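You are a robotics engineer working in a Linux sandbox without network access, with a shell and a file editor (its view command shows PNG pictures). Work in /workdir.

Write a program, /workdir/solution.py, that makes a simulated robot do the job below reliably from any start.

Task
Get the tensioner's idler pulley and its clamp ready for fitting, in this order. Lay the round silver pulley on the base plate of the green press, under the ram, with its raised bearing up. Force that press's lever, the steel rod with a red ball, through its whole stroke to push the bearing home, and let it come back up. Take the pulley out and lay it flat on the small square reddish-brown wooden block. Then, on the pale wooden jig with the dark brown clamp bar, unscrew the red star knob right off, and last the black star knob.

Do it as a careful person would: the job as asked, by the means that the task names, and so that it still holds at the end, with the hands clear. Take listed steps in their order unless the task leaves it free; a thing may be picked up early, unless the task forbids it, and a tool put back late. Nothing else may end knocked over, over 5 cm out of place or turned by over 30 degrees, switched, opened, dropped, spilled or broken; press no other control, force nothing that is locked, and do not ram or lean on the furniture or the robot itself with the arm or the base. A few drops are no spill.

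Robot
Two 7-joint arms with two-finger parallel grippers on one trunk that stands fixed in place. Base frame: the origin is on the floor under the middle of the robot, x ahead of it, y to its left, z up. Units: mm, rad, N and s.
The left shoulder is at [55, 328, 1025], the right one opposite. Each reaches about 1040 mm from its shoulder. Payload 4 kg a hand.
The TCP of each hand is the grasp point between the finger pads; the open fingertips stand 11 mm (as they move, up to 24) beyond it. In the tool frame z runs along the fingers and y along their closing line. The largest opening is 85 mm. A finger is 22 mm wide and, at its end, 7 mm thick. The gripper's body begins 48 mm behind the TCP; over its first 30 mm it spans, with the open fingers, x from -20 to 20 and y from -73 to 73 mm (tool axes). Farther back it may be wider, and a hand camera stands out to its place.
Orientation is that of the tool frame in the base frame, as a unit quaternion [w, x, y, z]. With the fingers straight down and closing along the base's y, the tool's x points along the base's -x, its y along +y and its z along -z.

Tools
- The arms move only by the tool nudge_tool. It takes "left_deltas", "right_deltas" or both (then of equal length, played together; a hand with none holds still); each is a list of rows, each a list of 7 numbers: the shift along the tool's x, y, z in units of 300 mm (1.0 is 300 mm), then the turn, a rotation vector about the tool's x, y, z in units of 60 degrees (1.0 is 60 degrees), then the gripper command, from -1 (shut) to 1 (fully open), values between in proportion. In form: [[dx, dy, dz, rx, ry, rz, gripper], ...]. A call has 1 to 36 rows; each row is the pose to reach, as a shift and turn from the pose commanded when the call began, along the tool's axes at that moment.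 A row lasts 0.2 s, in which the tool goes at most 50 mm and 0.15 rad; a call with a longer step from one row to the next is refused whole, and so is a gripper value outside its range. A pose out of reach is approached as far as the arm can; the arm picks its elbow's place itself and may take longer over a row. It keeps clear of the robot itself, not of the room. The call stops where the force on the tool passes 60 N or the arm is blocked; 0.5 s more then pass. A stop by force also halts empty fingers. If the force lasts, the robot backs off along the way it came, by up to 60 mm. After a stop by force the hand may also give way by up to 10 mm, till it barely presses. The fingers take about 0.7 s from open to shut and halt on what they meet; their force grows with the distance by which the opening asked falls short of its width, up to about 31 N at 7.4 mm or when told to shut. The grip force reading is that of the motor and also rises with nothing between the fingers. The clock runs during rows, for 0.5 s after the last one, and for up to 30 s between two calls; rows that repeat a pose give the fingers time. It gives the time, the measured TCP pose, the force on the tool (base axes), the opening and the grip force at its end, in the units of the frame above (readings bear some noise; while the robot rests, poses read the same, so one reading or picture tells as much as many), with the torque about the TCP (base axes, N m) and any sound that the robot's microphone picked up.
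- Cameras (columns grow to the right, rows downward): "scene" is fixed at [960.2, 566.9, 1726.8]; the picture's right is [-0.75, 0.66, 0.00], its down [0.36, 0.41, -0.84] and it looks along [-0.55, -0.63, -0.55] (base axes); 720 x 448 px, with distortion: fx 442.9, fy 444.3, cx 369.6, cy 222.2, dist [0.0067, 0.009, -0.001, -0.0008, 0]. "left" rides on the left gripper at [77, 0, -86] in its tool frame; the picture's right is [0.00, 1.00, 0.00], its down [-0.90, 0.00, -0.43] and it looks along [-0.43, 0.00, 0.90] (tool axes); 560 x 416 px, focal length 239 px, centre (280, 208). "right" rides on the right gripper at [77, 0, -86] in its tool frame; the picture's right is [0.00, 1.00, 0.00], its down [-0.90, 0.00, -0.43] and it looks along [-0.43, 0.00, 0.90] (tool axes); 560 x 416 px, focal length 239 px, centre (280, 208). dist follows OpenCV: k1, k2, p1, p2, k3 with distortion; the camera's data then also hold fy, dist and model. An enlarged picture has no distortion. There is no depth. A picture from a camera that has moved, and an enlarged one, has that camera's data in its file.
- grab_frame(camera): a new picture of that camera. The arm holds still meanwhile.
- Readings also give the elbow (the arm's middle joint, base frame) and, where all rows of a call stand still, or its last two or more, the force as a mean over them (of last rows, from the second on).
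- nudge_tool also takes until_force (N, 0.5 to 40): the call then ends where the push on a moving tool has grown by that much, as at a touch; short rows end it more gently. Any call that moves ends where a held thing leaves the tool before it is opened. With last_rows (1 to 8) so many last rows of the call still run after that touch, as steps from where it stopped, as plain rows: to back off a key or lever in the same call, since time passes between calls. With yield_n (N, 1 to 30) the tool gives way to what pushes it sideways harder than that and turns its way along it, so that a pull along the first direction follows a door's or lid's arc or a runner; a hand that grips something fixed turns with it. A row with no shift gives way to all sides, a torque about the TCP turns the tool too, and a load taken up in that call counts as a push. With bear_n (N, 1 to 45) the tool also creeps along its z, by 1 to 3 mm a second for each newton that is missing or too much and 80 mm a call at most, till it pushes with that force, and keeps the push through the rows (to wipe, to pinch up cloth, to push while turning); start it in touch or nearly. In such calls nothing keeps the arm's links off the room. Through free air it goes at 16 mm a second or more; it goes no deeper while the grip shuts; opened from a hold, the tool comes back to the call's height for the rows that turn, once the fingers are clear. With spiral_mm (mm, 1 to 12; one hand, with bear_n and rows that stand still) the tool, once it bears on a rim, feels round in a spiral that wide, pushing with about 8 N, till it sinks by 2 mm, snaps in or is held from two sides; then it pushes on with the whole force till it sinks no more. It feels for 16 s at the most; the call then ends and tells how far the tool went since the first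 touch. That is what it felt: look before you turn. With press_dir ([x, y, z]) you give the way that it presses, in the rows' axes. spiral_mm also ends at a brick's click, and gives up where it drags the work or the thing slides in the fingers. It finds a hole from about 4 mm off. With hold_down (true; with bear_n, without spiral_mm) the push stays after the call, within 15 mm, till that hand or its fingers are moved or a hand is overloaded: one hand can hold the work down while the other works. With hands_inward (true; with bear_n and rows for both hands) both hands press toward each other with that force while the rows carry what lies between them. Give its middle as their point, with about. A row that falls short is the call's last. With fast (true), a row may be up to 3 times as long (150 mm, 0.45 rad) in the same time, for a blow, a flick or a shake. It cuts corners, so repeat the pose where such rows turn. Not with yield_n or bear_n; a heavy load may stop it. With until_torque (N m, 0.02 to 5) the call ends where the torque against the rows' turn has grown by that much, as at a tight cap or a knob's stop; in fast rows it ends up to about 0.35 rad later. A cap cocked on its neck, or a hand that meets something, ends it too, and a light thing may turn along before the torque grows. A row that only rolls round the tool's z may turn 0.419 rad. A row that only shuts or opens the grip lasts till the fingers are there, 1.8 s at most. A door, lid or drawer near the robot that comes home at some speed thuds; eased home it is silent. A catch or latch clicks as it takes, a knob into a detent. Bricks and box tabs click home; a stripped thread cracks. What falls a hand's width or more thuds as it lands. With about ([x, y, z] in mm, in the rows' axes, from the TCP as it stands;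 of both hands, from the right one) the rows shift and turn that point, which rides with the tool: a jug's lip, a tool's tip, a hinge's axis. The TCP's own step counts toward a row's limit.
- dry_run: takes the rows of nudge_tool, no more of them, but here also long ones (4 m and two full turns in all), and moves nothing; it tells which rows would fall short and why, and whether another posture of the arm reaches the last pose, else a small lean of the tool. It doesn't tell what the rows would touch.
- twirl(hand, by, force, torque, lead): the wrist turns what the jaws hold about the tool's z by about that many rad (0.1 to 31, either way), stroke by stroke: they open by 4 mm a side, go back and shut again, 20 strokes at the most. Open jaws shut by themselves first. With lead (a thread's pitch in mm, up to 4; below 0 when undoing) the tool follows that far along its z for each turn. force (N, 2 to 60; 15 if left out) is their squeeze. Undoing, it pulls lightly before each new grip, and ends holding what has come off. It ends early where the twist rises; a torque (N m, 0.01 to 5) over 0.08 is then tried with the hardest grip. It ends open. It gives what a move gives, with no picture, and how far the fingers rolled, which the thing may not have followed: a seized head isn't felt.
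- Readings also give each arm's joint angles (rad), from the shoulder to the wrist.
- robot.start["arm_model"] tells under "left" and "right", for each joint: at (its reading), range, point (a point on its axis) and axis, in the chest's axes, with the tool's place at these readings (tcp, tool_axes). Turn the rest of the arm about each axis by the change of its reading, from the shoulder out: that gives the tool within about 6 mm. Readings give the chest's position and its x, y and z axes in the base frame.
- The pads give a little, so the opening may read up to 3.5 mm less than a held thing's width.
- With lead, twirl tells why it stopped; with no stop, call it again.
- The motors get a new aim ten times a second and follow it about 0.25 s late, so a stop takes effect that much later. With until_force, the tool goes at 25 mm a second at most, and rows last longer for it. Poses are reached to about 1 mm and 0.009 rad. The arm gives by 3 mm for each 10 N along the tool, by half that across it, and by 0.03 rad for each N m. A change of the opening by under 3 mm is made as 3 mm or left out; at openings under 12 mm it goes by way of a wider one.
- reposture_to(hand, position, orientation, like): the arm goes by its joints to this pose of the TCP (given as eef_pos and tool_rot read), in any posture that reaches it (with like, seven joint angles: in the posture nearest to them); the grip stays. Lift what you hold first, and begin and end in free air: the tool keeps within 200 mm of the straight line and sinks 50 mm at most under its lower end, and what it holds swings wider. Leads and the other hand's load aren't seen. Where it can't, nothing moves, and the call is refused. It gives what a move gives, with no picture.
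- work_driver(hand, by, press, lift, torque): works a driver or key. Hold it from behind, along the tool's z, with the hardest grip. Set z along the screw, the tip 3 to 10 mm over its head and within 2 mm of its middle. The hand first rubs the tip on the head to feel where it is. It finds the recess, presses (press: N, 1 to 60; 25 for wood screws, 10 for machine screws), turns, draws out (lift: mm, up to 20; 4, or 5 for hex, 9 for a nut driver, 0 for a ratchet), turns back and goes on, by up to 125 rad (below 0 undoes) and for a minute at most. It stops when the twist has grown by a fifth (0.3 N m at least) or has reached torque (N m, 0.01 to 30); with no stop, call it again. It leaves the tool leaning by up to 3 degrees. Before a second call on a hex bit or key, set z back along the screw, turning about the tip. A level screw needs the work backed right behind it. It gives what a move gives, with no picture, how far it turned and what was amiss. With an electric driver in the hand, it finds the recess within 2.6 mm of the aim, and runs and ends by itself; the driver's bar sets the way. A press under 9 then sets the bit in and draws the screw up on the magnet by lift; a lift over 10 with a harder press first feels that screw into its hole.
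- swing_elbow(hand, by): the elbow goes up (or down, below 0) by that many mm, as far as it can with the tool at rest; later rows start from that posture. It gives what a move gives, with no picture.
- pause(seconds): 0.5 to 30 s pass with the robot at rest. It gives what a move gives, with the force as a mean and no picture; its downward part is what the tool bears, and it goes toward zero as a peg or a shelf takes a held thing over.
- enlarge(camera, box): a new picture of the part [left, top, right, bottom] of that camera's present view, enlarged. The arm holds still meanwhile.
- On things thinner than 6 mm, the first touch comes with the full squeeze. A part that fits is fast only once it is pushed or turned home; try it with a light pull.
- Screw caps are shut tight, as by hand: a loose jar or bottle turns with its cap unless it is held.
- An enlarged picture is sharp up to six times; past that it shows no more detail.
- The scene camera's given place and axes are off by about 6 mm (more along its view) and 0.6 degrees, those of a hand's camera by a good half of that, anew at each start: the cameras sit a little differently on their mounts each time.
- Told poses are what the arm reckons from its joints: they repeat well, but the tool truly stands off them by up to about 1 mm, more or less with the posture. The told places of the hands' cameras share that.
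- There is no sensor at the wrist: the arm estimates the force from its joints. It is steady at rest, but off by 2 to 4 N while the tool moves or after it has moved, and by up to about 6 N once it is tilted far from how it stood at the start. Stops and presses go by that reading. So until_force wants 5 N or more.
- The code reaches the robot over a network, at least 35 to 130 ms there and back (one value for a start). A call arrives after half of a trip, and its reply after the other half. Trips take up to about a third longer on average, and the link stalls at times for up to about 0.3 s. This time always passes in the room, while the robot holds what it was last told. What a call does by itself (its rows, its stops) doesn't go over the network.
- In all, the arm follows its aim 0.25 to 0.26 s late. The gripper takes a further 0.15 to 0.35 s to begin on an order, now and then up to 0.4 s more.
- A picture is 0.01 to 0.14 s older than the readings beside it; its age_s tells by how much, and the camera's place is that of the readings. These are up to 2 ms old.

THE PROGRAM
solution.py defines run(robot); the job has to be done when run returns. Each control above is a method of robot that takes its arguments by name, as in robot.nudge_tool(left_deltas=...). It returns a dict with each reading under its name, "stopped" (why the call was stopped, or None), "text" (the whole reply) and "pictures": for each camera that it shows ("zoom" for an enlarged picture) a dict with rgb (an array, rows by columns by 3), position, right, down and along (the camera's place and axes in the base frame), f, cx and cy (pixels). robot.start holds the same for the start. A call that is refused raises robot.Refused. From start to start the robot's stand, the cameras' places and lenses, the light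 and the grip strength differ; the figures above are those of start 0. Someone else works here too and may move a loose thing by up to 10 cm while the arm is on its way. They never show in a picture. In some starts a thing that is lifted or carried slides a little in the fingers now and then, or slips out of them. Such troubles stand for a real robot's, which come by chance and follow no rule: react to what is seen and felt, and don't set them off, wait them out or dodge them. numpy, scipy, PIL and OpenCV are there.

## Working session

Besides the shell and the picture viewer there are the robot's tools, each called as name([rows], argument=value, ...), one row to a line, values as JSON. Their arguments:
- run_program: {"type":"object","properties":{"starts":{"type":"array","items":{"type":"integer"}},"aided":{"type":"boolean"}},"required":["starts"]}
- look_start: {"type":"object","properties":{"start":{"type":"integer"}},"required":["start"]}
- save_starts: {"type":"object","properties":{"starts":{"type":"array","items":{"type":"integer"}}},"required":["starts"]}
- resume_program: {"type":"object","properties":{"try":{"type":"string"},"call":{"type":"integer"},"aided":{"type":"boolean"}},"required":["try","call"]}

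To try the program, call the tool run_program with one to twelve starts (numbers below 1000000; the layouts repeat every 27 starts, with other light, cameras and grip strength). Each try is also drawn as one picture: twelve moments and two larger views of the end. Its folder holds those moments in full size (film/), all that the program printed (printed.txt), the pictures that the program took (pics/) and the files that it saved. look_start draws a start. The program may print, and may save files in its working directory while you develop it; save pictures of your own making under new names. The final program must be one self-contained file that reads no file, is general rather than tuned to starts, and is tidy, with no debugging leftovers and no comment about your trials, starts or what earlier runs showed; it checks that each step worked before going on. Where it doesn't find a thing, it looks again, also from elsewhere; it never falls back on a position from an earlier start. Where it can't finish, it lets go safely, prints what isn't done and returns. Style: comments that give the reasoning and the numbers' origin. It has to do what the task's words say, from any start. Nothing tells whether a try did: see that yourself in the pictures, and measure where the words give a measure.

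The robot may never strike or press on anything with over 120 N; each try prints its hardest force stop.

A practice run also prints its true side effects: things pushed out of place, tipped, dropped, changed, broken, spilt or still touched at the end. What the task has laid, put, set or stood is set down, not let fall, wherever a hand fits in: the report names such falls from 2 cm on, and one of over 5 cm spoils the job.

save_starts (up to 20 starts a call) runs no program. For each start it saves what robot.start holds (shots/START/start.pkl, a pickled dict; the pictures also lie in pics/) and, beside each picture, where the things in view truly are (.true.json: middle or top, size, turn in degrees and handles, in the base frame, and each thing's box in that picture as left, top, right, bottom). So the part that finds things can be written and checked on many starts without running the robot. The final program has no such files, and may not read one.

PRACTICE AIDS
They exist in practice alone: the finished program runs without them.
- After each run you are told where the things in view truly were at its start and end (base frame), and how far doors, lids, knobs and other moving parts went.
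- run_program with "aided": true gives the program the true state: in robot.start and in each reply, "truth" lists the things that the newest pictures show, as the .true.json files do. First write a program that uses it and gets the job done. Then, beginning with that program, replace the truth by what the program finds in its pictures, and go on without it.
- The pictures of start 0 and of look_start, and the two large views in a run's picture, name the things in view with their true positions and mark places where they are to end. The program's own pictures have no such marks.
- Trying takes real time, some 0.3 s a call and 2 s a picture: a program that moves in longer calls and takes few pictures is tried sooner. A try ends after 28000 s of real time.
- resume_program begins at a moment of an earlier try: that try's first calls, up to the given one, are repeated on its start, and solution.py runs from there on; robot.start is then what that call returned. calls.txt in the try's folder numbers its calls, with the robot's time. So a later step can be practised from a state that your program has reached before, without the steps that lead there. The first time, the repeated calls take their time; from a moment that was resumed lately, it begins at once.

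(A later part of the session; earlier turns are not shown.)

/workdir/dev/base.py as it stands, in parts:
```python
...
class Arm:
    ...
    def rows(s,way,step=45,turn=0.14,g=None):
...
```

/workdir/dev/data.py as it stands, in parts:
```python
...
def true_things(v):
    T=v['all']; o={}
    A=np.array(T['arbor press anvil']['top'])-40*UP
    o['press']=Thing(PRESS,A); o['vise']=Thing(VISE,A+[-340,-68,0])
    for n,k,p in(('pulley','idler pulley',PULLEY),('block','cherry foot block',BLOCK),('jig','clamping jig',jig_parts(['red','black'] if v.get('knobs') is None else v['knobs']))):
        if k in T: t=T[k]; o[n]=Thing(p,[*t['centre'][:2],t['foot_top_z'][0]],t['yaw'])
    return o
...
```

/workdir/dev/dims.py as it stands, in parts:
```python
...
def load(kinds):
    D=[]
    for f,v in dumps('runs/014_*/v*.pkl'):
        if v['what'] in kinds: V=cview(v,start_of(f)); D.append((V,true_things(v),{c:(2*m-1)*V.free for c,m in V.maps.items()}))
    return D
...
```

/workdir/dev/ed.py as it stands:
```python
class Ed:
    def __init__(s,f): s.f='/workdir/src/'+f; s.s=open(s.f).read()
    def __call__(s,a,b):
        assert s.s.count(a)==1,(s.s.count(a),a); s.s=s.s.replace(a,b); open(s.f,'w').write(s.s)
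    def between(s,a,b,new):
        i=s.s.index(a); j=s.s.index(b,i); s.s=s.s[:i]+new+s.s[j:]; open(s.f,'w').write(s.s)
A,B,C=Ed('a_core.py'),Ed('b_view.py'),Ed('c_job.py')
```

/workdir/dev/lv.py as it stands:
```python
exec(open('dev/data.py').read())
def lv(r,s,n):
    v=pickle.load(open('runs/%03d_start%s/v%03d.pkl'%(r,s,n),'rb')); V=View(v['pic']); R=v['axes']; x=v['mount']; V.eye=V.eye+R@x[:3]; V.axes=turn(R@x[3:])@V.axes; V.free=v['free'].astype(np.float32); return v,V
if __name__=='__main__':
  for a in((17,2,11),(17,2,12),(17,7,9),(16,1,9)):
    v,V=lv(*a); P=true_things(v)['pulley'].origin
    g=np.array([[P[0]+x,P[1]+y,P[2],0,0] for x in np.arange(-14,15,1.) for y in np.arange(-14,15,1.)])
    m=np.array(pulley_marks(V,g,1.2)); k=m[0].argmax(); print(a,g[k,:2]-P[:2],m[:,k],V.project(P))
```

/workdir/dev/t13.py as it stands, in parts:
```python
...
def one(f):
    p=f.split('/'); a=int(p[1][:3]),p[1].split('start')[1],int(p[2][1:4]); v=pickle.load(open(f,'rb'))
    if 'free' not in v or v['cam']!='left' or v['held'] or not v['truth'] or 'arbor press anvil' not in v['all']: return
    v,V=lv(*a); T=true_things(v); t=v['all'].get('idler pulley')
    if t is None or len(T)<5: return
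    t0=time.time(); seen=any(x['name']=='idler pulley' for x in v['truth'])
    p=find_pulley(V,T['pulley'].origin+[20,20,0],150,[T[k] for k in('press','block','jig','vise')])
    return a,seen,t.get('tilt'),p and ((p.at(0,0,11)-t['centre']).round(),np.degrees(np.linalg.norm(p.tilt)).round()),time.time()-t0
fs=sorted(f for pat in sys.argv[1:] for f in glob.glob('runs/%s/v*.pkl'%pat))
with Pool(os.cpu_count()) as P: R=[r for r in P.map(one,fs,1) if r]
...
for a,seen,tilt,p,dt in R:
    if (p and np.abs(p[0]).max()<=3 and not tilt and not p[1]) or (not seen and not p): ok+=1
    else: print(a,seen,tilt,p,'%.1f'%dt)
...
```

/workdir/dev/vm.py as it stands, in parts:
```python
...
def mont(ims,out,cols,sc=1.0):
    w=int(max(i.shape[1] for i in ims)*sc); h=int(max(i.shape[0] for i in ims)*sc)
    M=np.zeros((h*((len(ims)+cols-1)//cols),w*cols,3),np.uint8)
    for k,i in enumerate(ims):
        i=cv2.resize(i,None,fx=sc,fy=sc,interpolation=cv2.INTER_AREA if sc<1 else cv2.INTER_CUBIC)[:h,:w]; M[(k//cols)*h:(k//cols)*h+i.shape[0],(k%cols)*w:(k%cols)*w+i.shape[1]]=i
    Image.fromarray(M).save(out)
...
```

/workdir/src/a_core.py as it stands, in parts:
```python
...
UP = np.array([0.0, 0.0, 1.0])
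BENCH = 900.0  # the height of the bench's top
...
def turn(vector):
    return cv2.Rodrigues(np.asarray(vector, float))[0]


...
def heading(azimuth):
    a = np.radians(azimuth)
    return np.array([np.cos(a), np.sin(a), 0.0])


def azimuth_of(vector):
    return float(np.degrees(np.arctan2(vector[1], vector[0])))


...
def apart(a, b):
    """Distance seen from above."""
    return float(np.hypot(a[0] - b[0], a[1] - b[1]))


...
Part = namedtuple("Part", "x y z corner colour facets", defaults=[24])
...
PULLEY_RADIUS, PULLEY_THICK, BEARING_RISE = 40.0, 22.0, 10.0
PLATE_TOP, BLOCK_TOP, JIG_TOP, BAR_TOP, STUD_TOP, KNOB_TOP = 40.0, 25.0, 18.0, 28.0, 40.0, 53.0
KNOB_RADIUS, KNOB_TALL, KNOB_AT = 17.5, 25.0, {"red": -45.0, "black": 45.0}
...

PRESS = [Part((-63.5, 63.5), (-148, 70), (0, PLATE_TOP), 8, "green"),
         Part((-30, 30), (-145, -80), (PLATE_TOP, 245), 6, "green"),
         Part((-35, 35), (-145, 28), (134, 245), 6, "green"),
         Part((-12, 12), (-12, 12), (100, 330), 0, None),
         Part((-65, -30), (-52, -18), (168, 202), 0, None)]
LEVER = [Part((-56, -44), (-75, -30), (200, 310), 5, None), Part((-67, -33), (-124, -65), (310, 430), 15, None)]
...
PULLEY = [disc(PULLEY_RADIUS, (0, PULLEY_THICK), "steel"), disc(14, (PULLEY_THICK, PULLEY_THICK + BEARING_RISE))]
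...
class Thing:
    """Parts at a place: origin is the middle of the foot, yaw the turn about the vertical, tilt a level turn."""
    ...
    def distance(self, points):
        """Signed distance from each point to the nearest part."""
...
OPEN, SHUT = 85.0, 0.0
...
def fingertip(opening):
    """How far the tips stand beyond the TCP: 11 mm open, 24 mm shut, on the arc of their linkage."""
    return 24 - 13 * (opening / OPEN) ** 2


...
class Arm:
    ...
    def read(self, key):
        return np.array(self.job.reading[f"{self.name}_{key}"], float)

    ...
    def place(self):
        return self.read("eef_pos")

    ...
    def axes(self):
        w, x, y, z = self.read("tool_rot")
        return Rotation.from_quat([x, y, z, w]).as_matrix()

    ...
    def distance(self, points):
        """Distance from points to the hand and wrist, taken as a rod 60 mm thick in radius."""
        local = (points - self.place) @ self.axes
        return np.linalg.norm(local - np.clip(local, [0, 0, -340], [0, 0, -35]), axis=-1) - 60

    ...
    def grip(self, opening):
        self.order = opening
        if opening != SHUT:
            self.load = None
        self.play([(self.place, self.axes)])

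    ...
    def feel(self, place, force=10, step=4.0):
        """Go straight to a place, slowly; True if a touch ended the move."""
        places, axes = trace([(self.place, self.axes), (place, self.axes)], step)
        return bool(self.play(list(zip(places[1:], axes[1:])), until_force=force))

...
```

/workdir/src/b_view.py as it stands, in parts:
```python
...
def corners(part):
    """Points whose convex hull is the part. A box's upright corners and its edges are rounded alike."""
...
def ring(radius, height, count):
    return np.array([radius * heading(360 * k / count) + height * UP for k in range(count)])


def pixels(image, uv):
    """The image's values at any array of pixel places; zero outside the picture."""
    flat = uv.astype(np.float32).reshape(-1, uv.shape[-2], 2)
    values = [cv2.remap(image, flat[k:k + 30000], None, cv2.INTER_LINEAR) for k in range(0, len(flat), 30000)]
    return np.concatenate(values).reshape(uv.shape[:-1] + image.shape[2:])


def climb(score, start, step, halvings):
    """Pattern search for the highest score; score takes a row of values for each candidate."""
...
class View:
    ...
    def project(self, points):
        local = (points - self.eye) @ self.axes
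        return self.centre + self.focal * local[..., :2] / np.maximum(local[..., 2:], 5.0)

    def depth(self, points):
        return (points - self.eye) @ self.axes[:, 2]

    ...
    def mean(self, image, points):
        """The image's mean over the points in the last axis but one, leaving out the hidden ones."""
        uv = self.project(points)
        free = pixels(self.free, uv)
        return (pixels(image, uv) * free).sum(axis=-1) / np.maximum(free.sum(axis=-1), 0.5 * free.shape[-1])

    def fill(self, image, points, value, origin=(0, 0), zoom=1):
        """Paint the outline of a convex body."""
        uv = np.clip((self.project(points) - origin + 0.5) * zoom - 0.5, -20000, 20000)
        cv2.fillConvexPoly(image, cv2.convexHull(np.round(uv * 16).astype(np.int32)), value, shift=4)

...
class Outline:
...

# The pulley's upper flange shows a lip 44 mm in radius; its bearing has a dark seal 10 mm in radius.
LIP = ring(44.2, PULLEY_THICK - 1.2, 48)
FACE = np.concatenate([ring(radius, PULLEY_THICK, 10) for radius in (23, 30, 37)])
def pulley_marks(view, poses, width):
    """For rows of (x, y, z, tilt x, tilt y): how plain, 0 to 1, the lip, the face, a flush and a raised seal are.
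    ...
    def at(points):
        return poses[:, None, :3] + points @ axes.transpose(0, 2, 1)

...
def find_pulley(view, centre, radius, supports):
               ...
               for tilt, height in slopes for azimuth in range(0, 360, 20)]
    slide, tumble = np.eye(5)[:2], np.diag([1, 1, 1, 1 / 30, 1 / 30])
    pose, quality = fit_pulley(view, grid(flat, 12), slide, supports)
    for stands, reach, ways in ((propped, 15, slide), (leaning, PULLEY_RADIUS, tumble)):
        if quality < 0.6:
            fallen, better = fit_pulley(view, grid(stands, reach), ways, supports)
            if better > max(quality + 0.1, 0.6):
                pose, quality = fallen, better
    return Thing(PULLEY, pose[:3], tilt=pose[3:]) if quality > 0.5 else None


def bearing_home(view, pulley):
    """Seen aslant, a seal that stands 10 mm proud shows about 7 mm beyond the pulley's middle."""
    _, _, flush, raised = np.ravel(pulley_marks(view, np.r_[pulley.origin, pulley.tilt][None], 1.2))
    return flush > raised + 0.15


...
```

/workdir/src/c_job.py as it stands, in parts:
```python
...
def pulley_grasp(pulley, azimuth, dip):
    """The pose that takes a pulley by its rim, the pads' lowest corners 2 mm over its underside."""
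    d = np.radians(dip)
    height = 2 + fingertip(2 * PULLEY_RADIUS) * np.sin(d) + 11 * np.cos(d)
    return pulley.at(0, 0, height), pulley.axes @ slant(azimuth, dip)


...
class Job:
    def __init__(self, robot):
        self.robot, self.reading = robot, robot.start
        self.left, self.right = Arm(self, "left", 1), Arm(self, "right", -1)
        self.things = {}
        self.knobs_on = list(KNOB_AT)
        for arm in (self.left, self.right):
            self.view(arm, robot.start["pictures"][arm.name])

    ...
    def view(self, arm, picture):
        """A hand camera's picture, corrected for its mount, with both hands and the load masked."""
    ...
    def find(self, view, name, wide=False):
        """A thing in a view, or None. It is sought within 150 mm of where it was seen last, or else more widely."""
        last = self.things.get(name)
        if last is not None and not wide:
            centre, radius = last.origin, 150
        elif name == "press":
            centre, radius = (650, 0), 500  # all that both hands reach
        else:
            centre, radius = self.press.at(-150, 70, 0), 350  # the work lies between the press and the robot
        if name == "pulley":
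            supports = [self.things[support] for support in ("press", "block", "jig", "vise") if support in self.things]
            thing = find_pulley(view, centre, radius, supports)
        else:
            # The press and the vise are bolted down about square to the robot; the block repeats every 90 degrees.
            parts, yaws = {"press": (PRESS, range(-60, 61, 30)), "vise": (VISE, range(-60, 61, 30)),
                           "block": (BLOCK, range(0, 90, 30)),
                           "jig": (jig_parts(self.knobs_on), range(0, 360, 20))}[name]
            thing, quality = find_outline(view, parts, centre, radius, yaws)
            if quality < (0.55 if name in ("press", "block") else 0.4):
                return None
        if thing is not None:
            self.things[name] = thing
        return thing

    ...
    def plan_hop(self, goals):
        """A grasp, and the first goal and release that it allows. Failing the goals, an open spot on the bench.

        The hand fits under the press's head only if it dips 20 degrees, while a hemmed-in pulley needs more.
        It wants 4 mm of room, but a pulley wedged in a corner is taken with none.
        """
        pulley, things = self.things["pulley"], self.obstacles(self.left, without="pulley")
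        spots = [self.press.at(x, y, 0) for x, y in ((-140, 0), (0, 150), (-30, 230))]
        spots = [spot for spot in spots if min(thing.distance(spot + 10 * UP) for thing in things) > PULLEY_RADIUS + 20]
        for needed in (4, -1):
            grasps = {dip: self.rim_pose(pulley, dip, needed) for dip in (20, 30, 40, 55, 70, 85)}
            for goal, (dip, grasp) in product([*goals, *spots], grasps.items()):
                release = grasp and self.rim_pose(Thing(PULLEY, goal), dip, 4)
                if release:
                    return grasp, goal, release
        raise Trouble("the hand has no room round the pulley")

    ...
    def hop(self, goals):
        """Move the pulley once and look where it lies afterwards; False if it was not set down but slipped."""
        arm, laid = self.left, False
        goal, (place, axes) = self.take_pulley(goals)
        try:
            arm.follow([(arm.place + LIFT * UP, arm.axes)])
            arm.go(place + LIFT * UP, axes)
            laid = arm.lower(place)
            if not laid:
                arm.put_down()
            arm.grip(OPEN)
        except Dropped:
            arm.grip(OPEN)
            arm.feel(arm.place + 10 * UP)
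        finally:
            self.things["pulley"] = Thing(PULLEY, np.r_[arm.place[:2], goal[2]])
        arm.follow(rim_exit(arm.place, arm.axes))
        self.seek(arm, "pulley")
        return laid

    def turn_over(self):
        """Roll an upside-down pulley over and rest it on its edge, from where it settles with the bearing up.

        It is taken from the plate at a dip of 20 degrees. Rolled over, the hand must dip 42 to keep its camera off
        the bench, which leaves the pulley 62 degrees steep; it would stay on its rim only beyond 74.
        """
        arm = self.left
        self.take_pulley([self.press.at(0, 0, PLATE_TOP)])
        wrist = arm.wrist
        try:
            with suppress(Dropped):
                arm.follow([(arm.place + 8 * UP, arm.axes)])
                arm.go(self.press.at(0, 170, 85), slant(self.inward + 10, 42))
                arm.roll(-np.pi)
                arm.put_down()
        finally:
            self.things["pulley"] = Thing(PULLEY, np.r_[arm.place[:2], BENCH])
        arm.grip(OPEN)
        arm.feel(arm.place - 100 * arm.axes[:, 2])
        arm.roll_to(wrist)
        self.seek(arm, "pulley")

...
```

```bash
cd /workdir && cat > dev/t14.py <<'E'
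exec(open('dev/lv.py').read().split("if __name__")[0])
ims=[]
for a in [(18,9,5),(18,9,6),(18,9,7),(18,3,8),(18,3,9),(18,3,17)]:
    v,V=lv(*a); t=v['all']['idler pulley']; c=np.array(t['centre']); b=np.array(v['all']['pulley bearing']['centre']); n=(b-c)*[1,1,0]; n/=np.linalg.norm(n)
    az=azimuth_of(n); rows=np.array([[*(c-11*heading(az+d)+[x,y,z]),*(np.pi/2*np.cross(UP,heading(az+d)))[:2]] for d in range(-12,13,3) for x in range(-4,5) for y in range(-4,5) for z in range(-4,8,2)])
    m=np.array(pulley_marks(V,rows,1.2)); k=m[0].argmax(); th=Thing(PULLEY,rows[k,:3],tilt=rows[k,3:]); e=V.eye-c
    print(a,'az %.0f'%az,'view %.0f'%np.degrees(np.arcsin(n@e/np.linalg.norm(e))),m[:,k],th.at(0,0,11)-c)
    uv=V.project(c).astype(int); im=np.pad(v['pic']['rgb'],((70,70),(70,70),(0,0)))[uv[1]:uv[1]+140,uv[0]:uv[0]+140]; im=cv2.resize(im,None,fx=3,fy=3,interpolation=cv2.INTER_CUBIC)
    for p in V.project(th.origin+np.vstack([LIP,FACE])@th.axes.T): cv2.circle(im,tuple(((p-uv+70.5)*3).astype(int).tolist()),1,(0,255,0),-1)
    ims.append(im)
mont(ims,'pics/m0.png',3,1)
E
python dev/t14.py
```

```text
(18, 9, 5) az 70 view 19 [0.5  0.17 0.   0.45] [ 0.  0. -4.]
(18, 9, 6) az 70 view 23 [0.51 0.02 0.   0.42] [ 0.  0. -2.]
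(18, 9, 7) az 70 view 17 [0.51 0.17 0.   0.23] [ 0.  0. -4.]
(18, 3, 8) az -160 view 1 [0.59 0.34 0.   0.  ] [-2.  3. -2.]
(18, 3, 9) az -160 view 14 [0.55 0.19 0.   0.13] [-1. -2. -2.]
(18, 3, 17) az -160 view -21 [0.54 0.46 0.   0.  ] [ 2. -1. -2.]
```

View /workdir/pics/m0.png

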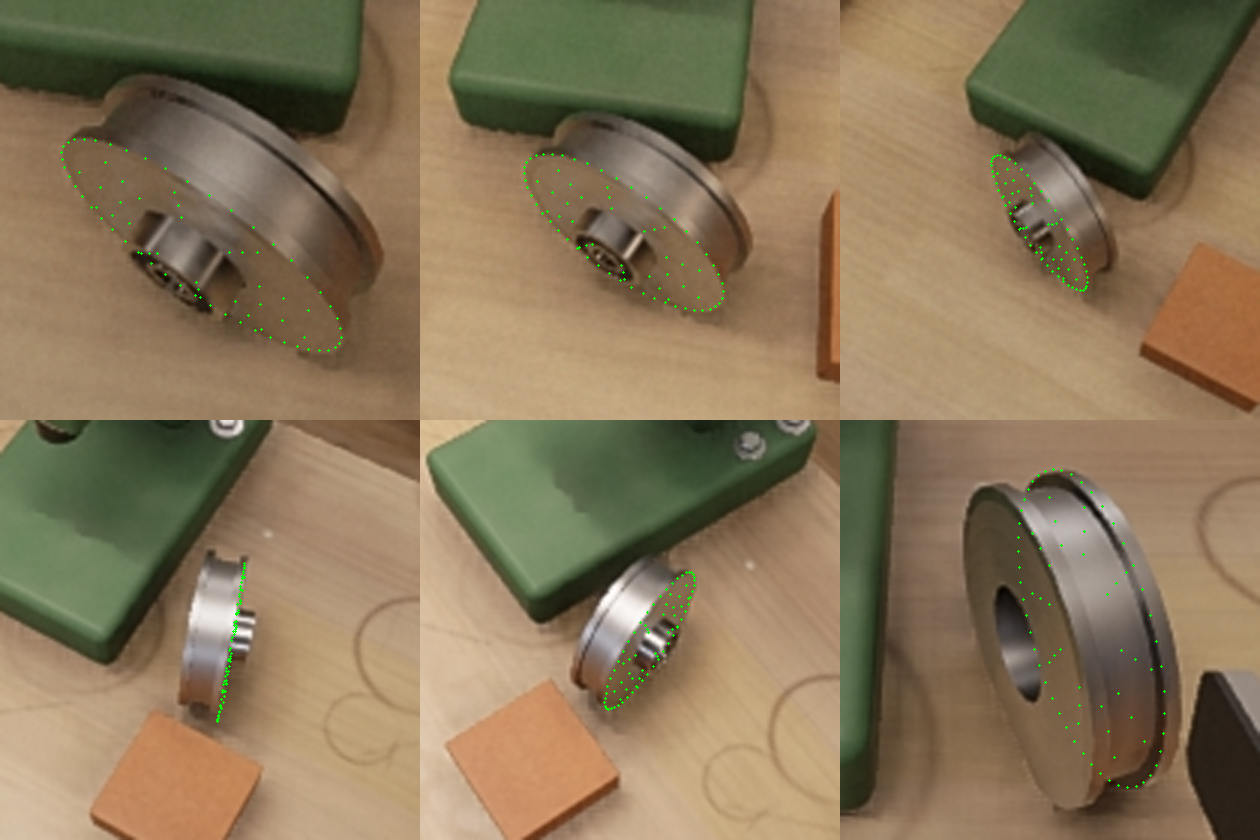

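```bash
cd /workdir && cat > dev/t15.py <<'E'
exec(open('dev/lv.py').read().split("if __name__")[0]); import time,os
from multiprocessing import Pool
cv2.setNumThreads(1)
def edges(view,points,width):
    uv = view.project(points)
    tangents = np.gradient(uv,axis=1)
    across = width * tangents[..., ::-1] * [-1, 1] / (np.linalg.norm(tangents, axis=-1, keepdims=True) + 1e-9)
    step = np.linalg.norm(pixels(view.tones, uv + across) - pixels(view.tones, uv - across), axis=-1)
    free = pixels(view.free, uv + across) * pixels(view.free, uv - across)
    return (free * step / (step + 0.7)).sum(axis=1) / np.maximum(free.sum(axis=1), 0.4 * free.shape[1])
def marks(view,rows,width):
    axes=Rotation.from_rotvec(np.radians(rows[:,2:])*UP).as_matrix()
    def arc(r,s,span):
        a=np.radians(np.linspace(-span,span,span//4)); loc=np.column_stack([0*a+s,r*np.sin(a),BENCH+37+r*np.cos(a)])
        return (rows*[1,1,0])[:,None]+loc@axes.transpose(0,2,1)
    st=view.maps['steel']
    return (edges(view,arc(44.2,-10,100),width)+edges(view,arc(44.2,10,100),width))/2,(view.mean(st,arc(41,-5,50))+view.mean(st,arc(41,5,50)))/2,(view.mean(st,arc(44,-25,50))+view.mean(st,arc(44,25,50)))/2
def find_up(view,centre,radius,supports):
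    span=np.arange(-radius,radius+1,5.); P=np.array([(centre[0]+x,centre[1]+y,BENCH+20) for x in span for y in span if np.hypot(x,y)<=radius])
    room=np.min([s.distance(P) for s in supports],axis=0); P=P[(room>8)&(view.mean(view.maps['steel'],P[:,None]+ring(6,55,6))>0.5)]
    if not len(P): return None,np.zeros(3)
    rows=np.array([(x,y,a) for x,y,_ in P for a in range(0,180,12)])
    def score(r,w): l,t,b=marks(view,r,w); return 2*l+t-b
    sc=view.focal[0]/np.median(view.depth(P)); s=score(rows,max(1.5,3.5*sc)); fits=[]
    for _ in range(4):
        r=rows[s.argmax()]; s[np.linalg.norm((rows-r)*[1,1,.7],axis=1)<14]=0
        for w,st in((max(1.5,2*sc),2.),(1.2,1.)): r,q=climb(lambda x:score(x,w),r,[st,st,2*st],2)
        fits.append((q,r))
    q,r=max(fits,key=lambda f:f[0]); return r,np.ravel(marks(view,r[None],1.2))
def one(f):
    p=f.split('/'); a=int(p[1][:3]),p[1].split('start')[1],int(p[2][1:4]); v=pickle.load(open(f,'rb'))
    if 'free' not in v or v['cam']!='left' or v['held'] or not v['truth'] or 'arbor press anvil' not in v['all']: return
    v,V=lv(*a); T=true_things(v); t=v['all'].get('idler pulley')
    if t is None or len(T)<5: return
    r,m=find_up(V,T['press'].at(-150,70,0),350,[T[k] for k in('press','block','jig','vise')])
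    if r is None: return
    b=np.subtract(v['all']['pulley bearing']['centre'],t['centre'])
    return a,t['tilt'],np.r_[r[:2]-t['centre'][:2],(r[2]-azimuth_of(b)+90)%180-90].round(),m,2*m[0]+m[1]-m[2]
if __name__=='__main__':
  fs=sorted(f for pat in sys.argv[1:] for f in glob.glob('runs/%s/v*.pkl'%pat))
  with Pool(2) as P: R=[r for r in P.map(one,fs,1) if r]
  for r in R:
    if r[1]==90: print(*r[:-1],'%.2f'%r[-1])
  for r in sorted((r for r in R if r[1]!=90),key=lambda r:-r[-1])[:10]: print('neg',*r[:-1],'%.2f'%r[-1])
E
OMP_NUM_THREADS=1 python dev/t15.py '017_*' '018_*'
```

```text
(18, '3', 5) 90 [ 0.  1. -2.] [0.56 0.82 0.  ] 1.94
(18, '3', 6) 90 [-0.  4. -2.] [0.56 0.93 0.  ] 2.04
(18, '3', 7) 90 [ 0.  1. -2.] [0.63 0.83 0.  ] 2.08
(18, '3', 8) 90 [-2.  5. -1.] [0.59 0.96 0.  ] 2.14
(18, '3', 9) 90 [-3. 10.  8.] [0.57 0.91 0.11] 1.93
(18, '3', 10) 90 [-4. 10. -2.] [0.67 1.   0.  ] 2.34
(18, '3', 11) 90 [ 1.  3. -3.] [0.61 0.89 0.08] 2.04
(18, '3', 12) 90 [ 2.  3. -4.] [0.63 0.95 0.  ] 2.21
(18, '3', 13) 90 [ 0.  2. -3.] [0.62 0.87 0.  ] 2.11
(18, '3', 14) 90 [-3.  6. -1.] [0.59 0.97 0.  ] 2.14
(18, '3', 15) 90 [-2.  9. 10.] [0.55 0.88 0.09] 1.90
(18, '3', 16) 90 [-5. 15. -2.] [0.67 1.   0.  ] 2.34
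(18, '3', 17) 90 [ 1.  3. -3.] [0.6  0.9  0.07] 2.03
(18, '3', 18) 90 [-3.  7.  8.] [0.4  0.82 0.  ] 1.62
(18, '3', 19) 90 [-4.  6. -7.] [0.61 1.   0.  ] 2.21
(18, '3', 20) 90 [-2.  8.  1.] [0.6  0.99 0.01] 2.20
(18, '3', 21) 90 [-4. 10.  7.] [0.54 0.92 0.06] 1.93
(18, '3', 22) 90 [-5. 16. -2.] [0.67 1.   0.  ] 2.34
(18, '9', 5) 90 [ 196. -234.  -32.] [0.54 0.63 0.02] 1.68
(18, '9', 6) 90 [-204. -311.   62.] [0.57 0.51 0.  ] 1.64
(18, '9', 7) 90 [  39. -349.  -45.] [0.53 0.95 0.17] 1.84
(18, '9', 8) 90 [-10.   4.  -4.] [0.55 0.82 0.  ] 1.92
(18, '9', 9) 90 [-8.  2.  0.] [0.7  0.9  0.04] 2.26
(18, '9', 10) 90 [-8.  1. -1.] [0.71 0.87 0.06] 2.24
(18, '9', 11) 90 [-9.  0.  0.] [0.71 0.86 0.07] 2.22
neg (17, '2', 12) 0 [ 160. -148.   35.] [0.74 0.83 0.  ] 2.31
neg (17, '2', 28) 0 [ 162. -149.   35.] [0.75 0.83 0.01] 2.31
neg (17, '2', 20) 0 [ 162. -148.   35.] [0.75 0.79 0.01] 2.28
neg (18, '4', 6) 180 [ 185. -175.   45.] [0.69 0.99 0.18] 2.19
neg (18, '4', 20) 180 [ 176. -133.   37.] [0.63 0.88 0.  ] 2.13
neg (17, '12', 1) 0 [ 318. -132.   35.] [0.71 0.7  0.  ] 2.12
neg (18, '24', 1) 0 [268. -75.  34.] [0.66 0.81 0.  ] 2.12
neg (17, '5', 31) 0 [-74. -71.  12.] [0.61 0.9  0.  ] 2.11
neg (17, '7', 22) 0 [-72. -64.   2.] [0.63 0.85 0.  ] 2.11
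neg (17, '5', 13) 0 [-76. -64.  12.] [0.62 0.87 0.  ] 2.11
```

```bash
cd /workdir && python - <<'E'
s=open('dev/t15.py').read()
s=s.replace("(view.mean(view.maps['steel'],P[:,None]+ring(6,55,6))>0.5)]","(view.mean(view.maps['steel'],P[:,None]+ring(6,55,6))>0.3)]\n    P=P[view.mean(view.maps['wood'],P[:,None]+ring(50,-20,16))>0.4] if len(P) else P")
s=s.replace("T['press'].at(-150,70,0),350","T['press'].at(-60,50,0),170")
s=s.replace("    if r is None: return\n","    if r is None: return\n    if t['tilt']!=90 and apart(r,t['centre'])<90: return\n")
s=s.replace("if r[1]==90: print","if r[1]==90 and r[0][2]<14: print")
open('dev/t15.py','w').write(s)
E
OMP_NUM_THREADS=1 python dev/t15.py '017_*' '018_*' '016_*'
```

```text
(18, '3', 5) 90 [ 0.  1. -2.] [0.56 0.82 0.  ] 1.94
(18, '3', 6) 90 [-0.  4. -2.] [0.56 0.93 0.  ] 2.04
(18, '3', 7) 90 [ 0.  1. -2.] [0.63 0.83 0.  ] 2.08
(18, '3', 8) 90 [-2.  5. -1.] [0.59 0.96 0.  ] 2.14
(18, '3', 9) 90 [-3. 10.  8.] [0.57 0.91 0.11] 1.93
(18, '3', 10) 90 [-4. 10. -2.] [0.67 1.   0.  ] 2.34
(18, '3', 11) 90 [ 1.  3. -3.] [0.61 0.89 0.08] 2.04
(18, '3', 12) 90 [ 2.  3. -4.] [0.63 0.95 0.  ] 2.21
(18, '3', 13) 90 [ 0.  2. -3.] [0.62 0.87 0.  ] 2.11
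(18, '9', 5) 90 [-1.  1. -4.] [0.56 0.58 0.08] 1.62
(18, '9', 6) 90 [-1.  1. -3.] [0.6  0.63 0.11] 1.72
(18, '9', 7) 90 [-2.  1. -3.] [0.59 0.64 0.08] 1.75
(18, '9', 8) 90 [-10.   4.  -4.] [0.55 0.82 0.  ] 1.92
(18, '9', 9) 90 [-8.  2.  0.] [0.7  0.9  0.04] 2.26
(18, '9', 10) 90 [-8.  1. -1.] [0.71 0.87 0.06] 2.24
(18, '9', 11) 90 [-9.  0.  0.] [0.71 0.86 0.07] 2.22
neg (17, '5', 31) 0 [-74. -71.  12.] [0.61 0.9  0.  ] 2.11
neg (17, '7', 22) 0 [-72. -64.   2.] [0.63 0.85 0.  ] 2.11
neg (17, '5', 13) 0 [-76. -64.  12.] [0.62 0.87 0.  ] 2.11
neg (17, '5', 23) 0 [-74. -72.  10.] [0.62 0.87 0.  ] 2.10
neg (17, '5', 1) 0 [ 86. -50.  10.] [0.62 0.86 0.  ] 2.10
neg (17, '5', 22) 0 [-76. -69.   9.] [0.62 0.86 0.  ] 2.10
neg (17, '5', 10) 0 [-73. -72.  12.] [0.6  0.89 0.  ] 2.09
neg (17, '5', 9) 0 [-75. -64.  10.] [0.61 0.89 0.01] 2.09
neg (17, '7', 10) 0 [-73. -65.   4.] [0.64 0.82 0.02] 2.08
neg (17, '7', 13) 0 [-73. -59.   3.] [0.63 0.83 0.01] 2.07
```

```bash
cd /workdir && python - <<'E'
s=open('dev/t15.py').read()
s=s.replace("    span=np.arange(-radius","""    for s in supports:
        for part in s.parts:
            if part.z[0]>90: view.fill(view.maps['steel'],s.origin+corners(part)@s.axes.T,0)
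    span=np.arange(-radius""")
s=s.replace("r[0][2]<14","r[0][2]<8")
open('dev/t15.py','w').write(s)
E
OMP_NUM_THREADS=1 python dev/t15.py '017_*' '018_*' '016_*' '028_*'
```

```text
(18, '3', 5) 90 [ 0.  1. -2.] [0.56 0.82 0.  ] 1.94
(18, '3', 6) 90 [-0.  4. -2.] [0.56 0.93 0.  ] 2.04
(18, '3', 7) 90 [ 0.  1. -2.] [0.63 0.83 0.  ] 2.08
(18, '9', 5) 90 [-1.  1. -4.] [0.56 0.58 0.08] 1.62
(18, '9', 6) 90 [-1.  1. -3.] [0.6  0.63 0.11] 1.72
(18, '9', 7) 90 [-2.  1. -3.] [0.59 0.64 0.08] 1.75
neg (17, '5', 31) 0 [-74. -71.  12.] [0.61 0.9  0.  ] 2.11
neg (17, '7', 22) 0 [-72. -64.   2.] [0.63 0.85 0.  ] 2.11
neg (17, '5', 13) 0 [-76. -64.  12.] [0.62 0.87 0.  ] 2.11
neg (17, '5', 23) 0 [-74. -72.  10.] [0.62 0.87 0.  ] 2.10
neg (17, '5', 1) 0 [ 86. -50.  10.] [0.62 0.86 0.  ] 2.10
neg (17, '5', 22) 0 [-76. -69.   9.] [0.62 0.86 0.  ] 2.10
neg (17, '5', 10) 0 [-73. -72.  12.] [0.6  0.89 0.  ] 2.09
neg (17, '5', 9) 0 [-75. -64.  10.] [0.61 0.89 0.01] 2.09
neg (17, '7', 10) 0 [-73. -65.   4.] [0.64 0.82 0.02] 2.08
neg (17, '7', 13) 0 [-73. -59.   3.] [0.63 0.83 0.01] 2.07
```

```bash
cd /workdir && cat > dev/t16.py <<'E'
exec(open('dev/t15.py').read().split("def one(")[0])
ims=[]
for a in [(17,5,31),(17,7,22),(17,5,1)]:
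    v,V=lv(*a); T=true_things(v); r,m=find_up(V,T['press'].at(-60,50,0),170,[T[k] for k in('press','block','jig','vise')])
    uv=V.project(np.r_[r[:2],960]).astype(int); im=np.pad(v['pic']['rgb'],((70,70),(70,70),(0,0)))[uv[1]:uv[1]+140,uv[0]:uv[0]+140]; im=cv2.resize(im,None,fx=2.5,fy=2.5,interpolation=cv2.INTER_CUBIC)
    cv2.circle(im,(175,175),3,(0,255,0),-1); ims.append(im)
mont(ims,'pics/m0.png',3,1)
E
python dev/t16.py
```

```text
(no output)
```

View /workdir/pics/m0.png

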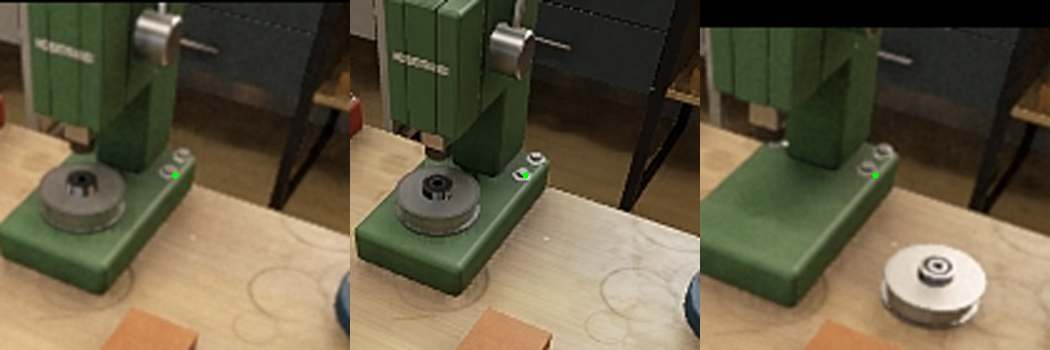

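```bash
cd /workdir && python - <<'E'
exec(open('/workdir/dev/ed.py').read())
A('''         Part((-12, 12), (-12, 12), (100, 330), 0, None),
''','''         Part((-58, 58), (-145, -85), (PLATE_TOP, 52), 0, None),
         Part((-12, 12), (-12, 12), (100, 330), 0, None),
''')
A('''PRESS = [Part(''','''# The press: plate, column, head, bolts, ram and the lever's hub.
PRESS = [Part(''')
B('''    def fill(self, image''','''    def edge(self, points, width):
        """How plain, 0 to 1, a curve is as a change of tone, taken over twice the width in pixels."""
        uv = self.project(points)
        tangents = np.gradient(uv, axis=1)
        across = width * tangents[..., ::-1] * [-1, 1] / (np.linalg.norm(tangents, axis=-1, keepdims=True) + 1e-9)
        step = np.linalg.norm(pixels(self.tones, uv + across) - pixels(self.tones, uv - across), axis=-1)
        free = pixels(self.free, uv + across) * pixels(self.free, uv - across)
        return (free * step / (step + 0.7)).sum(axis=1) / np.maximum(free.sum(axis=1), 0.4 * free.shape[1])

    def fill(self, image''')
B.between('''# The pulley's upper flange shows''','''def bearing_home''','''# The pulley's flanges show a lip 44 mm in radius; its bearing has a dark seal 10 mm in radius.
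# The steel mirrors the room, so its edges count for more than its colour.
LIP_RADIUS = 44.2
LIP = ring(LIP_RADIUS, PULLEY_THICK - 1.2, 48)
FACE = np.concatenate([ring(radius, PULLEY_THICK, 10) for radius in (23, 30, 37)])
RIM_STAND = 37.0  # the height of its middle when it stands on its rim


def pulley_marks(view, poses, width):
    """For rows of (x, y, z, tilt x, tilt y): how plain, 0 to 1, the lip, the face, a flush and a raised seal are."""
    axes = Rotation.from_rotvec(np.column_stack([poses[:, 3:], np.zeros(len(poses))])).as_matrix()

    def at(points):
        return poses[:, None, :3] + points @ axes.transpose(0, 2, 1)

    def seal(height):
        dark, bright = (view.mean(view.tones[..., 0], at(ring(radius, height, 16))) for radius in (10.3, 17))
        return np.clip((bright - dark) / 3, 0, 1)

    lip, face = view.edge(at(LIP), width), view.mean(view.maps["steel"], at(FACE))
    return lip, face, seal(PULLEY_THICK), seal(PULLEY_THICK + BEARING_RISE)


def refine(view, score, poses, ways):
    """The likeliest few of many poses, each climbed along the given ways, on blurred edges and then on sharp ones."""
    if not len(poses):
        return
    scale = view.focal[0] / np.median(view.depth(poses[:, :3]))
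    scores = score(poses, max(1.5, 3.5 * scale))
    for _ in range(6):
        pose = poses[np.argmax(scores)]
        scores[np.linalg.norm((poses - pose) * [1, 1, 1, 60, 60], axis=1) < 14] = 0
        for width, step in ((max(1.5, 2 * scale), 2.0), (1.2, 1.0)):
            change, _ = climb(lambda rows: score(pose + rows @ ways, width), np.zeros(len(ways)), step, 2)
            pose = pose + change @ ways
        yield pose


def fit_pulley(view, poses, ways, supports):
    """The best fit that shows a steel face and a seal, and cuts into nothing: (pose, quality)."""
    def score(rows, width):
        lip, face, flush, raised = pulley_marks(view, rows, width)
        return 2 * lip + np.minimum(face, 0.8) + np.maximum(flush, raised) / 2

    fits = [(None, 0.0)]
    for pose in refine(view, score, poses[view.mean(view.maps["steel"], poses[:, None, :3] + FACE[:10]) > 0.3], ways):
        lip, face, flush, raised = np.ravel(pulley_marks(view, pose[None], 1.2))
        body = pose[:3] + ring(30, PULLEY_THICK / 2, 12) @ turn([*pose[3:], 0]).T
        room = min(body[:, 2].min() - BENCH, *(support.distance(body).min() for support in supports))
        if face > 0.65 and max(flush, raised) > 0.2 and np.linalg.norm(pose[3:]) < 1.05 and room > -3:
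            fits.append((pose, lip))
    return max(fits, key=lambda fit: fit[1])


def find_upright(view, places, supports):
    """The pulley standing on its rim on the bench, or None.

    Its faces then mirror the wood, so it is known by the tops of both lips and the steel band between them.
    Having tipped off an edge, it has its bearing away from the nearest thing.
    """
    steel = view.maps["steel"].copy()
    for support in supports:
        for part in support.parts:
            if part.colour is None:
                view.fill(steel, support.origin + corners(part) @ support.axes.T, 0)

    def score(rows, width):
        # The rows are the pulley's middle and the direction of its axis.
        axis = np.column_stack([rows[:, 3:], np.zeros(len(rows))])[:, None]
        axis = axis / np.linalg.norm(axis, axis=-1, keepdims=True)

        def arc(radius, along, span):
            a = np.radians(np.arange(-span, span + 1, 8))[:, None]
            return rows[:, None, :3] + along * axis + radius * (np.cos(a) * UP + np.sin(a) * np.cross(UP, axis))

        return sum(view.edge(arc(LIP_RADIUS, 10 * side, 96), width) + view.mean(steel, arc(41, 5 * side, 48)) / 2
                   - view.mean(steel, arc(LIP_RADIUS, 25 * side, 48)) / 2 for side in (-1, 1))

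    middles = np.column_stack([places, np.full(len(places), BENCH + RIM_STAND)])
    middles = middles[(np.min([support.distance(middles) for support in supports], axis=0) > 8)
                      & (view.mean(steel, middles[:, None] + ring(6, RIM_STAND, 6)) > 0.3)
                      & (view.mean(view.maps["wood"], middles[:, None] + ring(50, -RIM_STAND, 16)) > 0.4)]
    poses = np.array([[*middle, *heading(azimuth)[:2]] for middle in middles for azimuth in range(0, 180, 12)])
    fits = [(score(pose[None], 1.2)[0], pose) for pose in refine(view, score, poses, TUMBLE[[0, 1, 3, 4]])]
    quality, pose = max(fits, key=lambda fit: fit[0], default=(0.0, None))
    if quality < 1.5:
        return None
    axis = max((heading(azimuth_of(pose[3:]) + flip) for flip in (0, 180)),
               key=lambda axis: min(support.distance(pose[:3] + 40 * axis) for support in supports))
    return Thing(PULLEY, pose[:3] - PULLEY_THICK / 2 * axis, tilt=np.pi / 2 * np.cross(UP, axis)[:2])


def find_pulley(view, centre, radius, supports):
    """The pulley flat on the bench, the block or the plate, or else as a slip may have left it; or None.

    A lip that fits scores about 0.7, and 0.5 on sunlit wood; one that only touches the true lip here and there, 0.4.
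    """
    span = np.arange(-radius, radius + 1, 5.0)
    places = np.array([(centre[0] + x, centre[1] + y) for x in span for y in span if np.hypot(x, y) <= radius])

    def grid(stands, reach):
        # From afar a higher pulley looks like a farther one, so it counts only where something would bear it.
        poses = np.concatenate([np.column_stack([places, np.tile(stand, (len(places), 1))]) for stand in stands])
        room = np.min([support.distance(poses[:, :3]) for support in supports], axis=0)
        return poses[(room > -12) & ((room < reach) | (poses[:, 2] < BENCH + 15))]

    # Short of lying flat, it may stand on its bearing, lean on that or on an edge, or bridge the plate and the block.
    # The slopes are (tilt, height of the underside's middle).
    flat = [(BENCH + top, 0, 0) for top in (0, BLOCK_TOP, PLATE_TOP)]
    propped = [(level + BEARING_RISE, 0, 0) for level, _, _ in flat]
    slopes = [(15, 10), (21, 14), (28, 19), (41, 26), (54, 32), (15, 33), (21, PLATE_TOP + 14)]
    leaning = [(BENCH + height, *(np.radians(tilt) * heading(azimuth)[:2]))
               for tilt, height in slopes for azimuth in range(0, 360, 20)]
    pose, quality = fit_pulley(view, grid(flat, 12), TUMBLE[:2], supports)
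    for stands, reach, ways in ((propped, 15, TUMBLE[:2]), (leaning, PULLEY_RADIUS, TUMBLE)):
        if quality < 0.6:
            fallen, better = fit_pulley(view, grid(stands, reach), ways, supports)
            if better > max(quality + 0.1, 0.6):
                pose, quality = fallen, better
    return Thing(PULLEY, pose[:3], tilt=pose[3:]) if quality > 0.5 else find_upright(view, places, supports)


''')
B('''RIM_STAND = 37.0  # the height of its middle when it stands on its rim
''','''RIM_STAND = 37.0  # the height of its middle when it stands on its rim
TUMBLE = np.diag([1, 1, 1, 1 / 30, 1 / 30])  # steps of a pose that move the rim by about a millimetre each
''')
C("fingertip(2 * PULLEY_RADIUS) * np.sin(d) + 11 * np.cos(d)","fingertip(2 * PULLEY_RADIUS) * np.sin(d) + 11 * abs(np.cos(d))")
C("for dip in (20, 30, 40, 55, 70, 85)}","for dip in (20, 30, 40, 55, 70, 85, 110, 125)}")
C('''        The hand fits under the press's head only if it dips 20 degrees, while a hemmed-in pulley needs more.
''','''        The hand fits under the press's head only if it dips 20 degrees against the pulley's face. A hemmed-in
        pulley needs more, and one on its rim more than 90.
''')
C('''        It wants 4 mm of room, but''','''        The hand wants 4 mm of room, but''')
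E
python - <<'E'
s=open('/workdir/dev/t13.py').read()
s=s.replace("p=find_pulley(V,T['pulley'].origin+[20,20,0],150,","p=find_pulley(V,np.array(t['centre'])+[20,20,0],150,")
s=s.replace("    return a,seen","    p2=find_upright(V,np.array([T['press'].origin[:2]+[x-150,y+70] for x in range(-350,351,5) for y in range(-350,351,5) if np.hypot(x,y)<350]),[T[k] for k in('press','block','jig','vise')])\n    if p2 and apart(p2.origin,t['centre'])>90: print('wide FP',a,(p2.origin-T['press'].origin).round())\n    return a,seen")
s=s.replace("    if (p and np.abs(p[0]).max()<=3 and not tilt and not p[1]) or (not seen and not p): ok+=1","    if (p and np.abs(p[0]).max()<=15 and abs(p[1]-tilt%180)<4) or (not tilt and not p): ok+=1")
open('/workdir/dev/t13.py','w').write(s)
E
OMP_NUM_THREADS=1 python dev/t13.py '017_*' '018_*' '016_*' | cut -c1-120 | tail -50
```

```text
wide FP (17, '9', 19) [ 132. -128.   37.]
wide FP (17, '9', 21) [154. -49.  37.]
wide FP (17, '9', 23) [153. -49.  37.]
wide FP (17, '9', 25) [165. -78.  37.]
wide FP (17, '9', 27) [152. -49.  37.]
wide FP (17, '9', 29) [153. -49.  37.]
wide FP (17, '9', 31) [153. -49.  37.]
wide FP (17, '9', 33) [147. -53.  37.]
wide FP (17, '9', 35) [134. -39.  37.]
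wide FP (17, '9', 37) [135. -41.  37.]
wide FP (17, '9', 39) [135. -41.  37.]
wide FP (17, '9', 41) [135. -42.  37.]
wide FP (17, '9', 43) [136. -43.  37.]
wide FP (17, '9', 45) [ 128. -127.   37.]
wide FP (18, '10', 2) [-275.   29.   37.]
wide FP (18, '10', 8) [-175.  101.   37.]
wide FP (18, '10', 10) [142. -70.  37.]
wide FP (18, '17', 12) [-296.   15.   37.]
wide FP (18, '17', 18) [-384.   -0.   37.]
wide FP (18, '17', 26) [-318.  329.   37.]
wide FP (18, '2', 8) [ 154. -103.   37.]
wide FP (18, '2', 11) [148. -75.  37.]
wide FP (18, '2', 14) [-380.    6.   37.]
wide FP (18, '2', 22) [-316.  326.   37.]
wide FP (18, '24', 2) [ 94. -89.  37.]
wide FP (18, '24', 6) [146. -95.  37.]
wide FP (18, '24', 9) [ 97. -95.  37.]
wide FP (18, '24', 13) [ 115. -110.   37.]
wide FP (18, '24', 14) [-395. -102.   37.]
wide FP (18, '3', 1) [ 137. -110.   37.]
wide FP (18, '3', 3) [ 154. -105.   37.]
wide FP (18, '4', 1) [-457.   79.   37.]
wide FP (18, '4', 3) [161. -93.  37.]
wide FP (18, '4', 9) [161. -88.  37.]
wide FP (18, '4', 11) [164. -92.  37.]
wide FP (18, '4', 13) [169. -98.  37.]
wide FP (18, '4', 15) [-63. -24.  37.]
wide FP (18, '4', 18) [160. -87.  37.]
wide FP (18, '4', 20) [166. -96.  37.]
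wide FP (18, '4', 24) [ 151. -105.   37.]
wide FP (18, '4', 26) [ 153. -105.   37.]
wide FP (18, '4', 30) [-36.  58.  37.]
wide FP (18, '4', 37) [ 120. -117.   37.]
wide FP (18, '9', 1) [ 143. -138.   37.]
wide FP (18, '9', 3) [ 154. -102.   37.]
wide FP (18, '9', 5) [ 150. -113.   37.]
(18, '17', 21) True 0 (array([-6.,  9., -5.]), np.float64(13.0)) 1.7
(18, '24', 9) True 0 (array([106., -90., -14.]), np.float64(90.0)) 1.5
(18, '3', 16) True 90 (array([-6., 18.,  0.]), np.float64(90.0)) 1.3
278 281 2.1413495540618896
```

```bash
cd /workdir && python - <<'E'
exec(open('/workdir/dev/ed.py').read())
B('''def find_upright(view, places, supports):
    """The pulley standing on its rim on the bench, or None.
''','''def find_upright(view, centre, supports):
    """The pulley standing on its rim within 100 mm of where it slipped, or None.
''')
B('''    middles = np.column_stack([places, np.full(len(places), BENCH + RIM_STAND)])
''','''    middles = np.insert(places_near(centre, 100), 2, BENCH + RIM_STAND, axis=1)
''')
B('''    span = np.arange(-radius, radius + 1, 5.0)
    places = np.array([(centre[0] + x, centre[1] + y) for x in span for y in span if np.hypot(x, y) <= radius])
''','''    places = places_near(centre, radius)
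''')
B('''def refine(''','''def places_near(centre, radius):
    span = np.arange(-radius, radius + 1, 5.0)
    return np.array([(centre[0] + x, centre[1] + y) for x in span for y in span if np.hypot(x, y) <= radius])


def refine(''')
B('if quality > 0.5 else find_upright(view, places, supports)','if quality > 0.5 else None')
B('''The pulley flat on the bench, the block or the plate, or else as a slip may have left it; or None.''','''The pulley flat on the bench, the block or the plate, or else aslant as a slip may have left it; or None.''')
C('''            thing = find_pulley(view, centre, radius, supports)
''','''            thing = find_pulley(view, centre, radius, supports)
            if thing is None and self.slip is not None:
                thing = find_upright(view, self.slip, supports)
''')
C('''        self.knobs_on = list(KNOB_AT)
''','''        self.knobs_on = list(KNOB_AT)
        self.slip = None  # where the pulley last slipped out of the hand
''')
C('''        except Dropped:
            arm.grip(OPEN)
            arm.feel(arm.place + 10 * UP)
''','''        except Dropped:
            self.slip = arm.place
            arm.grip(OPEN)
            arm.feel(arm.place + 10 * UP)
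''')
C('''            self.things["pulley"] = Thing(PULLEY, np.r_[arm.place[:2], BENCH])
        arm.grip(OPEN)
''','''            self.things["pulley"], self.slip = Thing(PULLEY, np.r_[arm.place[:2], BENCH]), arm.place
        arm.grip(OPEN)
''')
C("# where the pulley last slipped out of the hand","# where the pulley last left the hand other than flat")
s=open('/workdir/dev/t13.py').read()
i=s.index("    p2=find_upright"); j=s.index("    return a,seen")
s=s[:i]+"""    S=[T[k] for k in('press','block','jig','vise')]
    if t['tilt']==90: p=p or find_upright(V,np.array(t['centre'])+[20,20,0],S)
    for c in((-20,70),(-90,20)):
        p2=find_upright(V,T['press'].at(*c,0),S)
        if p2 and apart(p2.origin,t['centre'])>90: print('FP',a,(p2.origin-T['press'].origin).round(),bool(p))
"""+s[j:]
open('/workdir/dev/t13.py','w').write(s)
E
OMP_NUM_THREADS=1 python dev/t13.py '017_*' '018_*' '016_*' | cut -c1-120 | tail -30
```

```text
FP (16, '1', 1) [-64. -11.  37.] True
FP (16, '1', 1) [-159.   79.   37.] True
FP (17, '5', 1) [-68. -45.  37.] True
FP (17, '5', 2) [-67. -32.  37.] True
FP (17, '7', 1) [-67. -52.  37.] True
FP (17, '7', 10) [-69. -59.  37.] True
FP (17, '7', 13) [-68. -62.  37.] True
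FP (17, '7', 22) [-69. -59.  37.] True
FP (18, '4', 2) [-66. -43.  37.] True
FP (18, '4', 30) [-36.  56.  37.] True
FP (18, '4', 30) [-36.  56.  37.] True
FP (18, '17', 1) [-68. -43.  37.] True
FP (18, '4', 1) [-64.   8.  37.] True
FP (18, '4', 1) [-64.   8.  37.] True
FP (18, '4', 15) [-63. -24.  37.] True
(18, '17', 21) True 0 (array([-6.,  9., -5.]), np.float64(13.0)) 1.3
(18, '3', 16) True 90 (array([-6., 18.,  0.]), np.float64(90.0)) 1.3
279 281 1.8605875968933105
```

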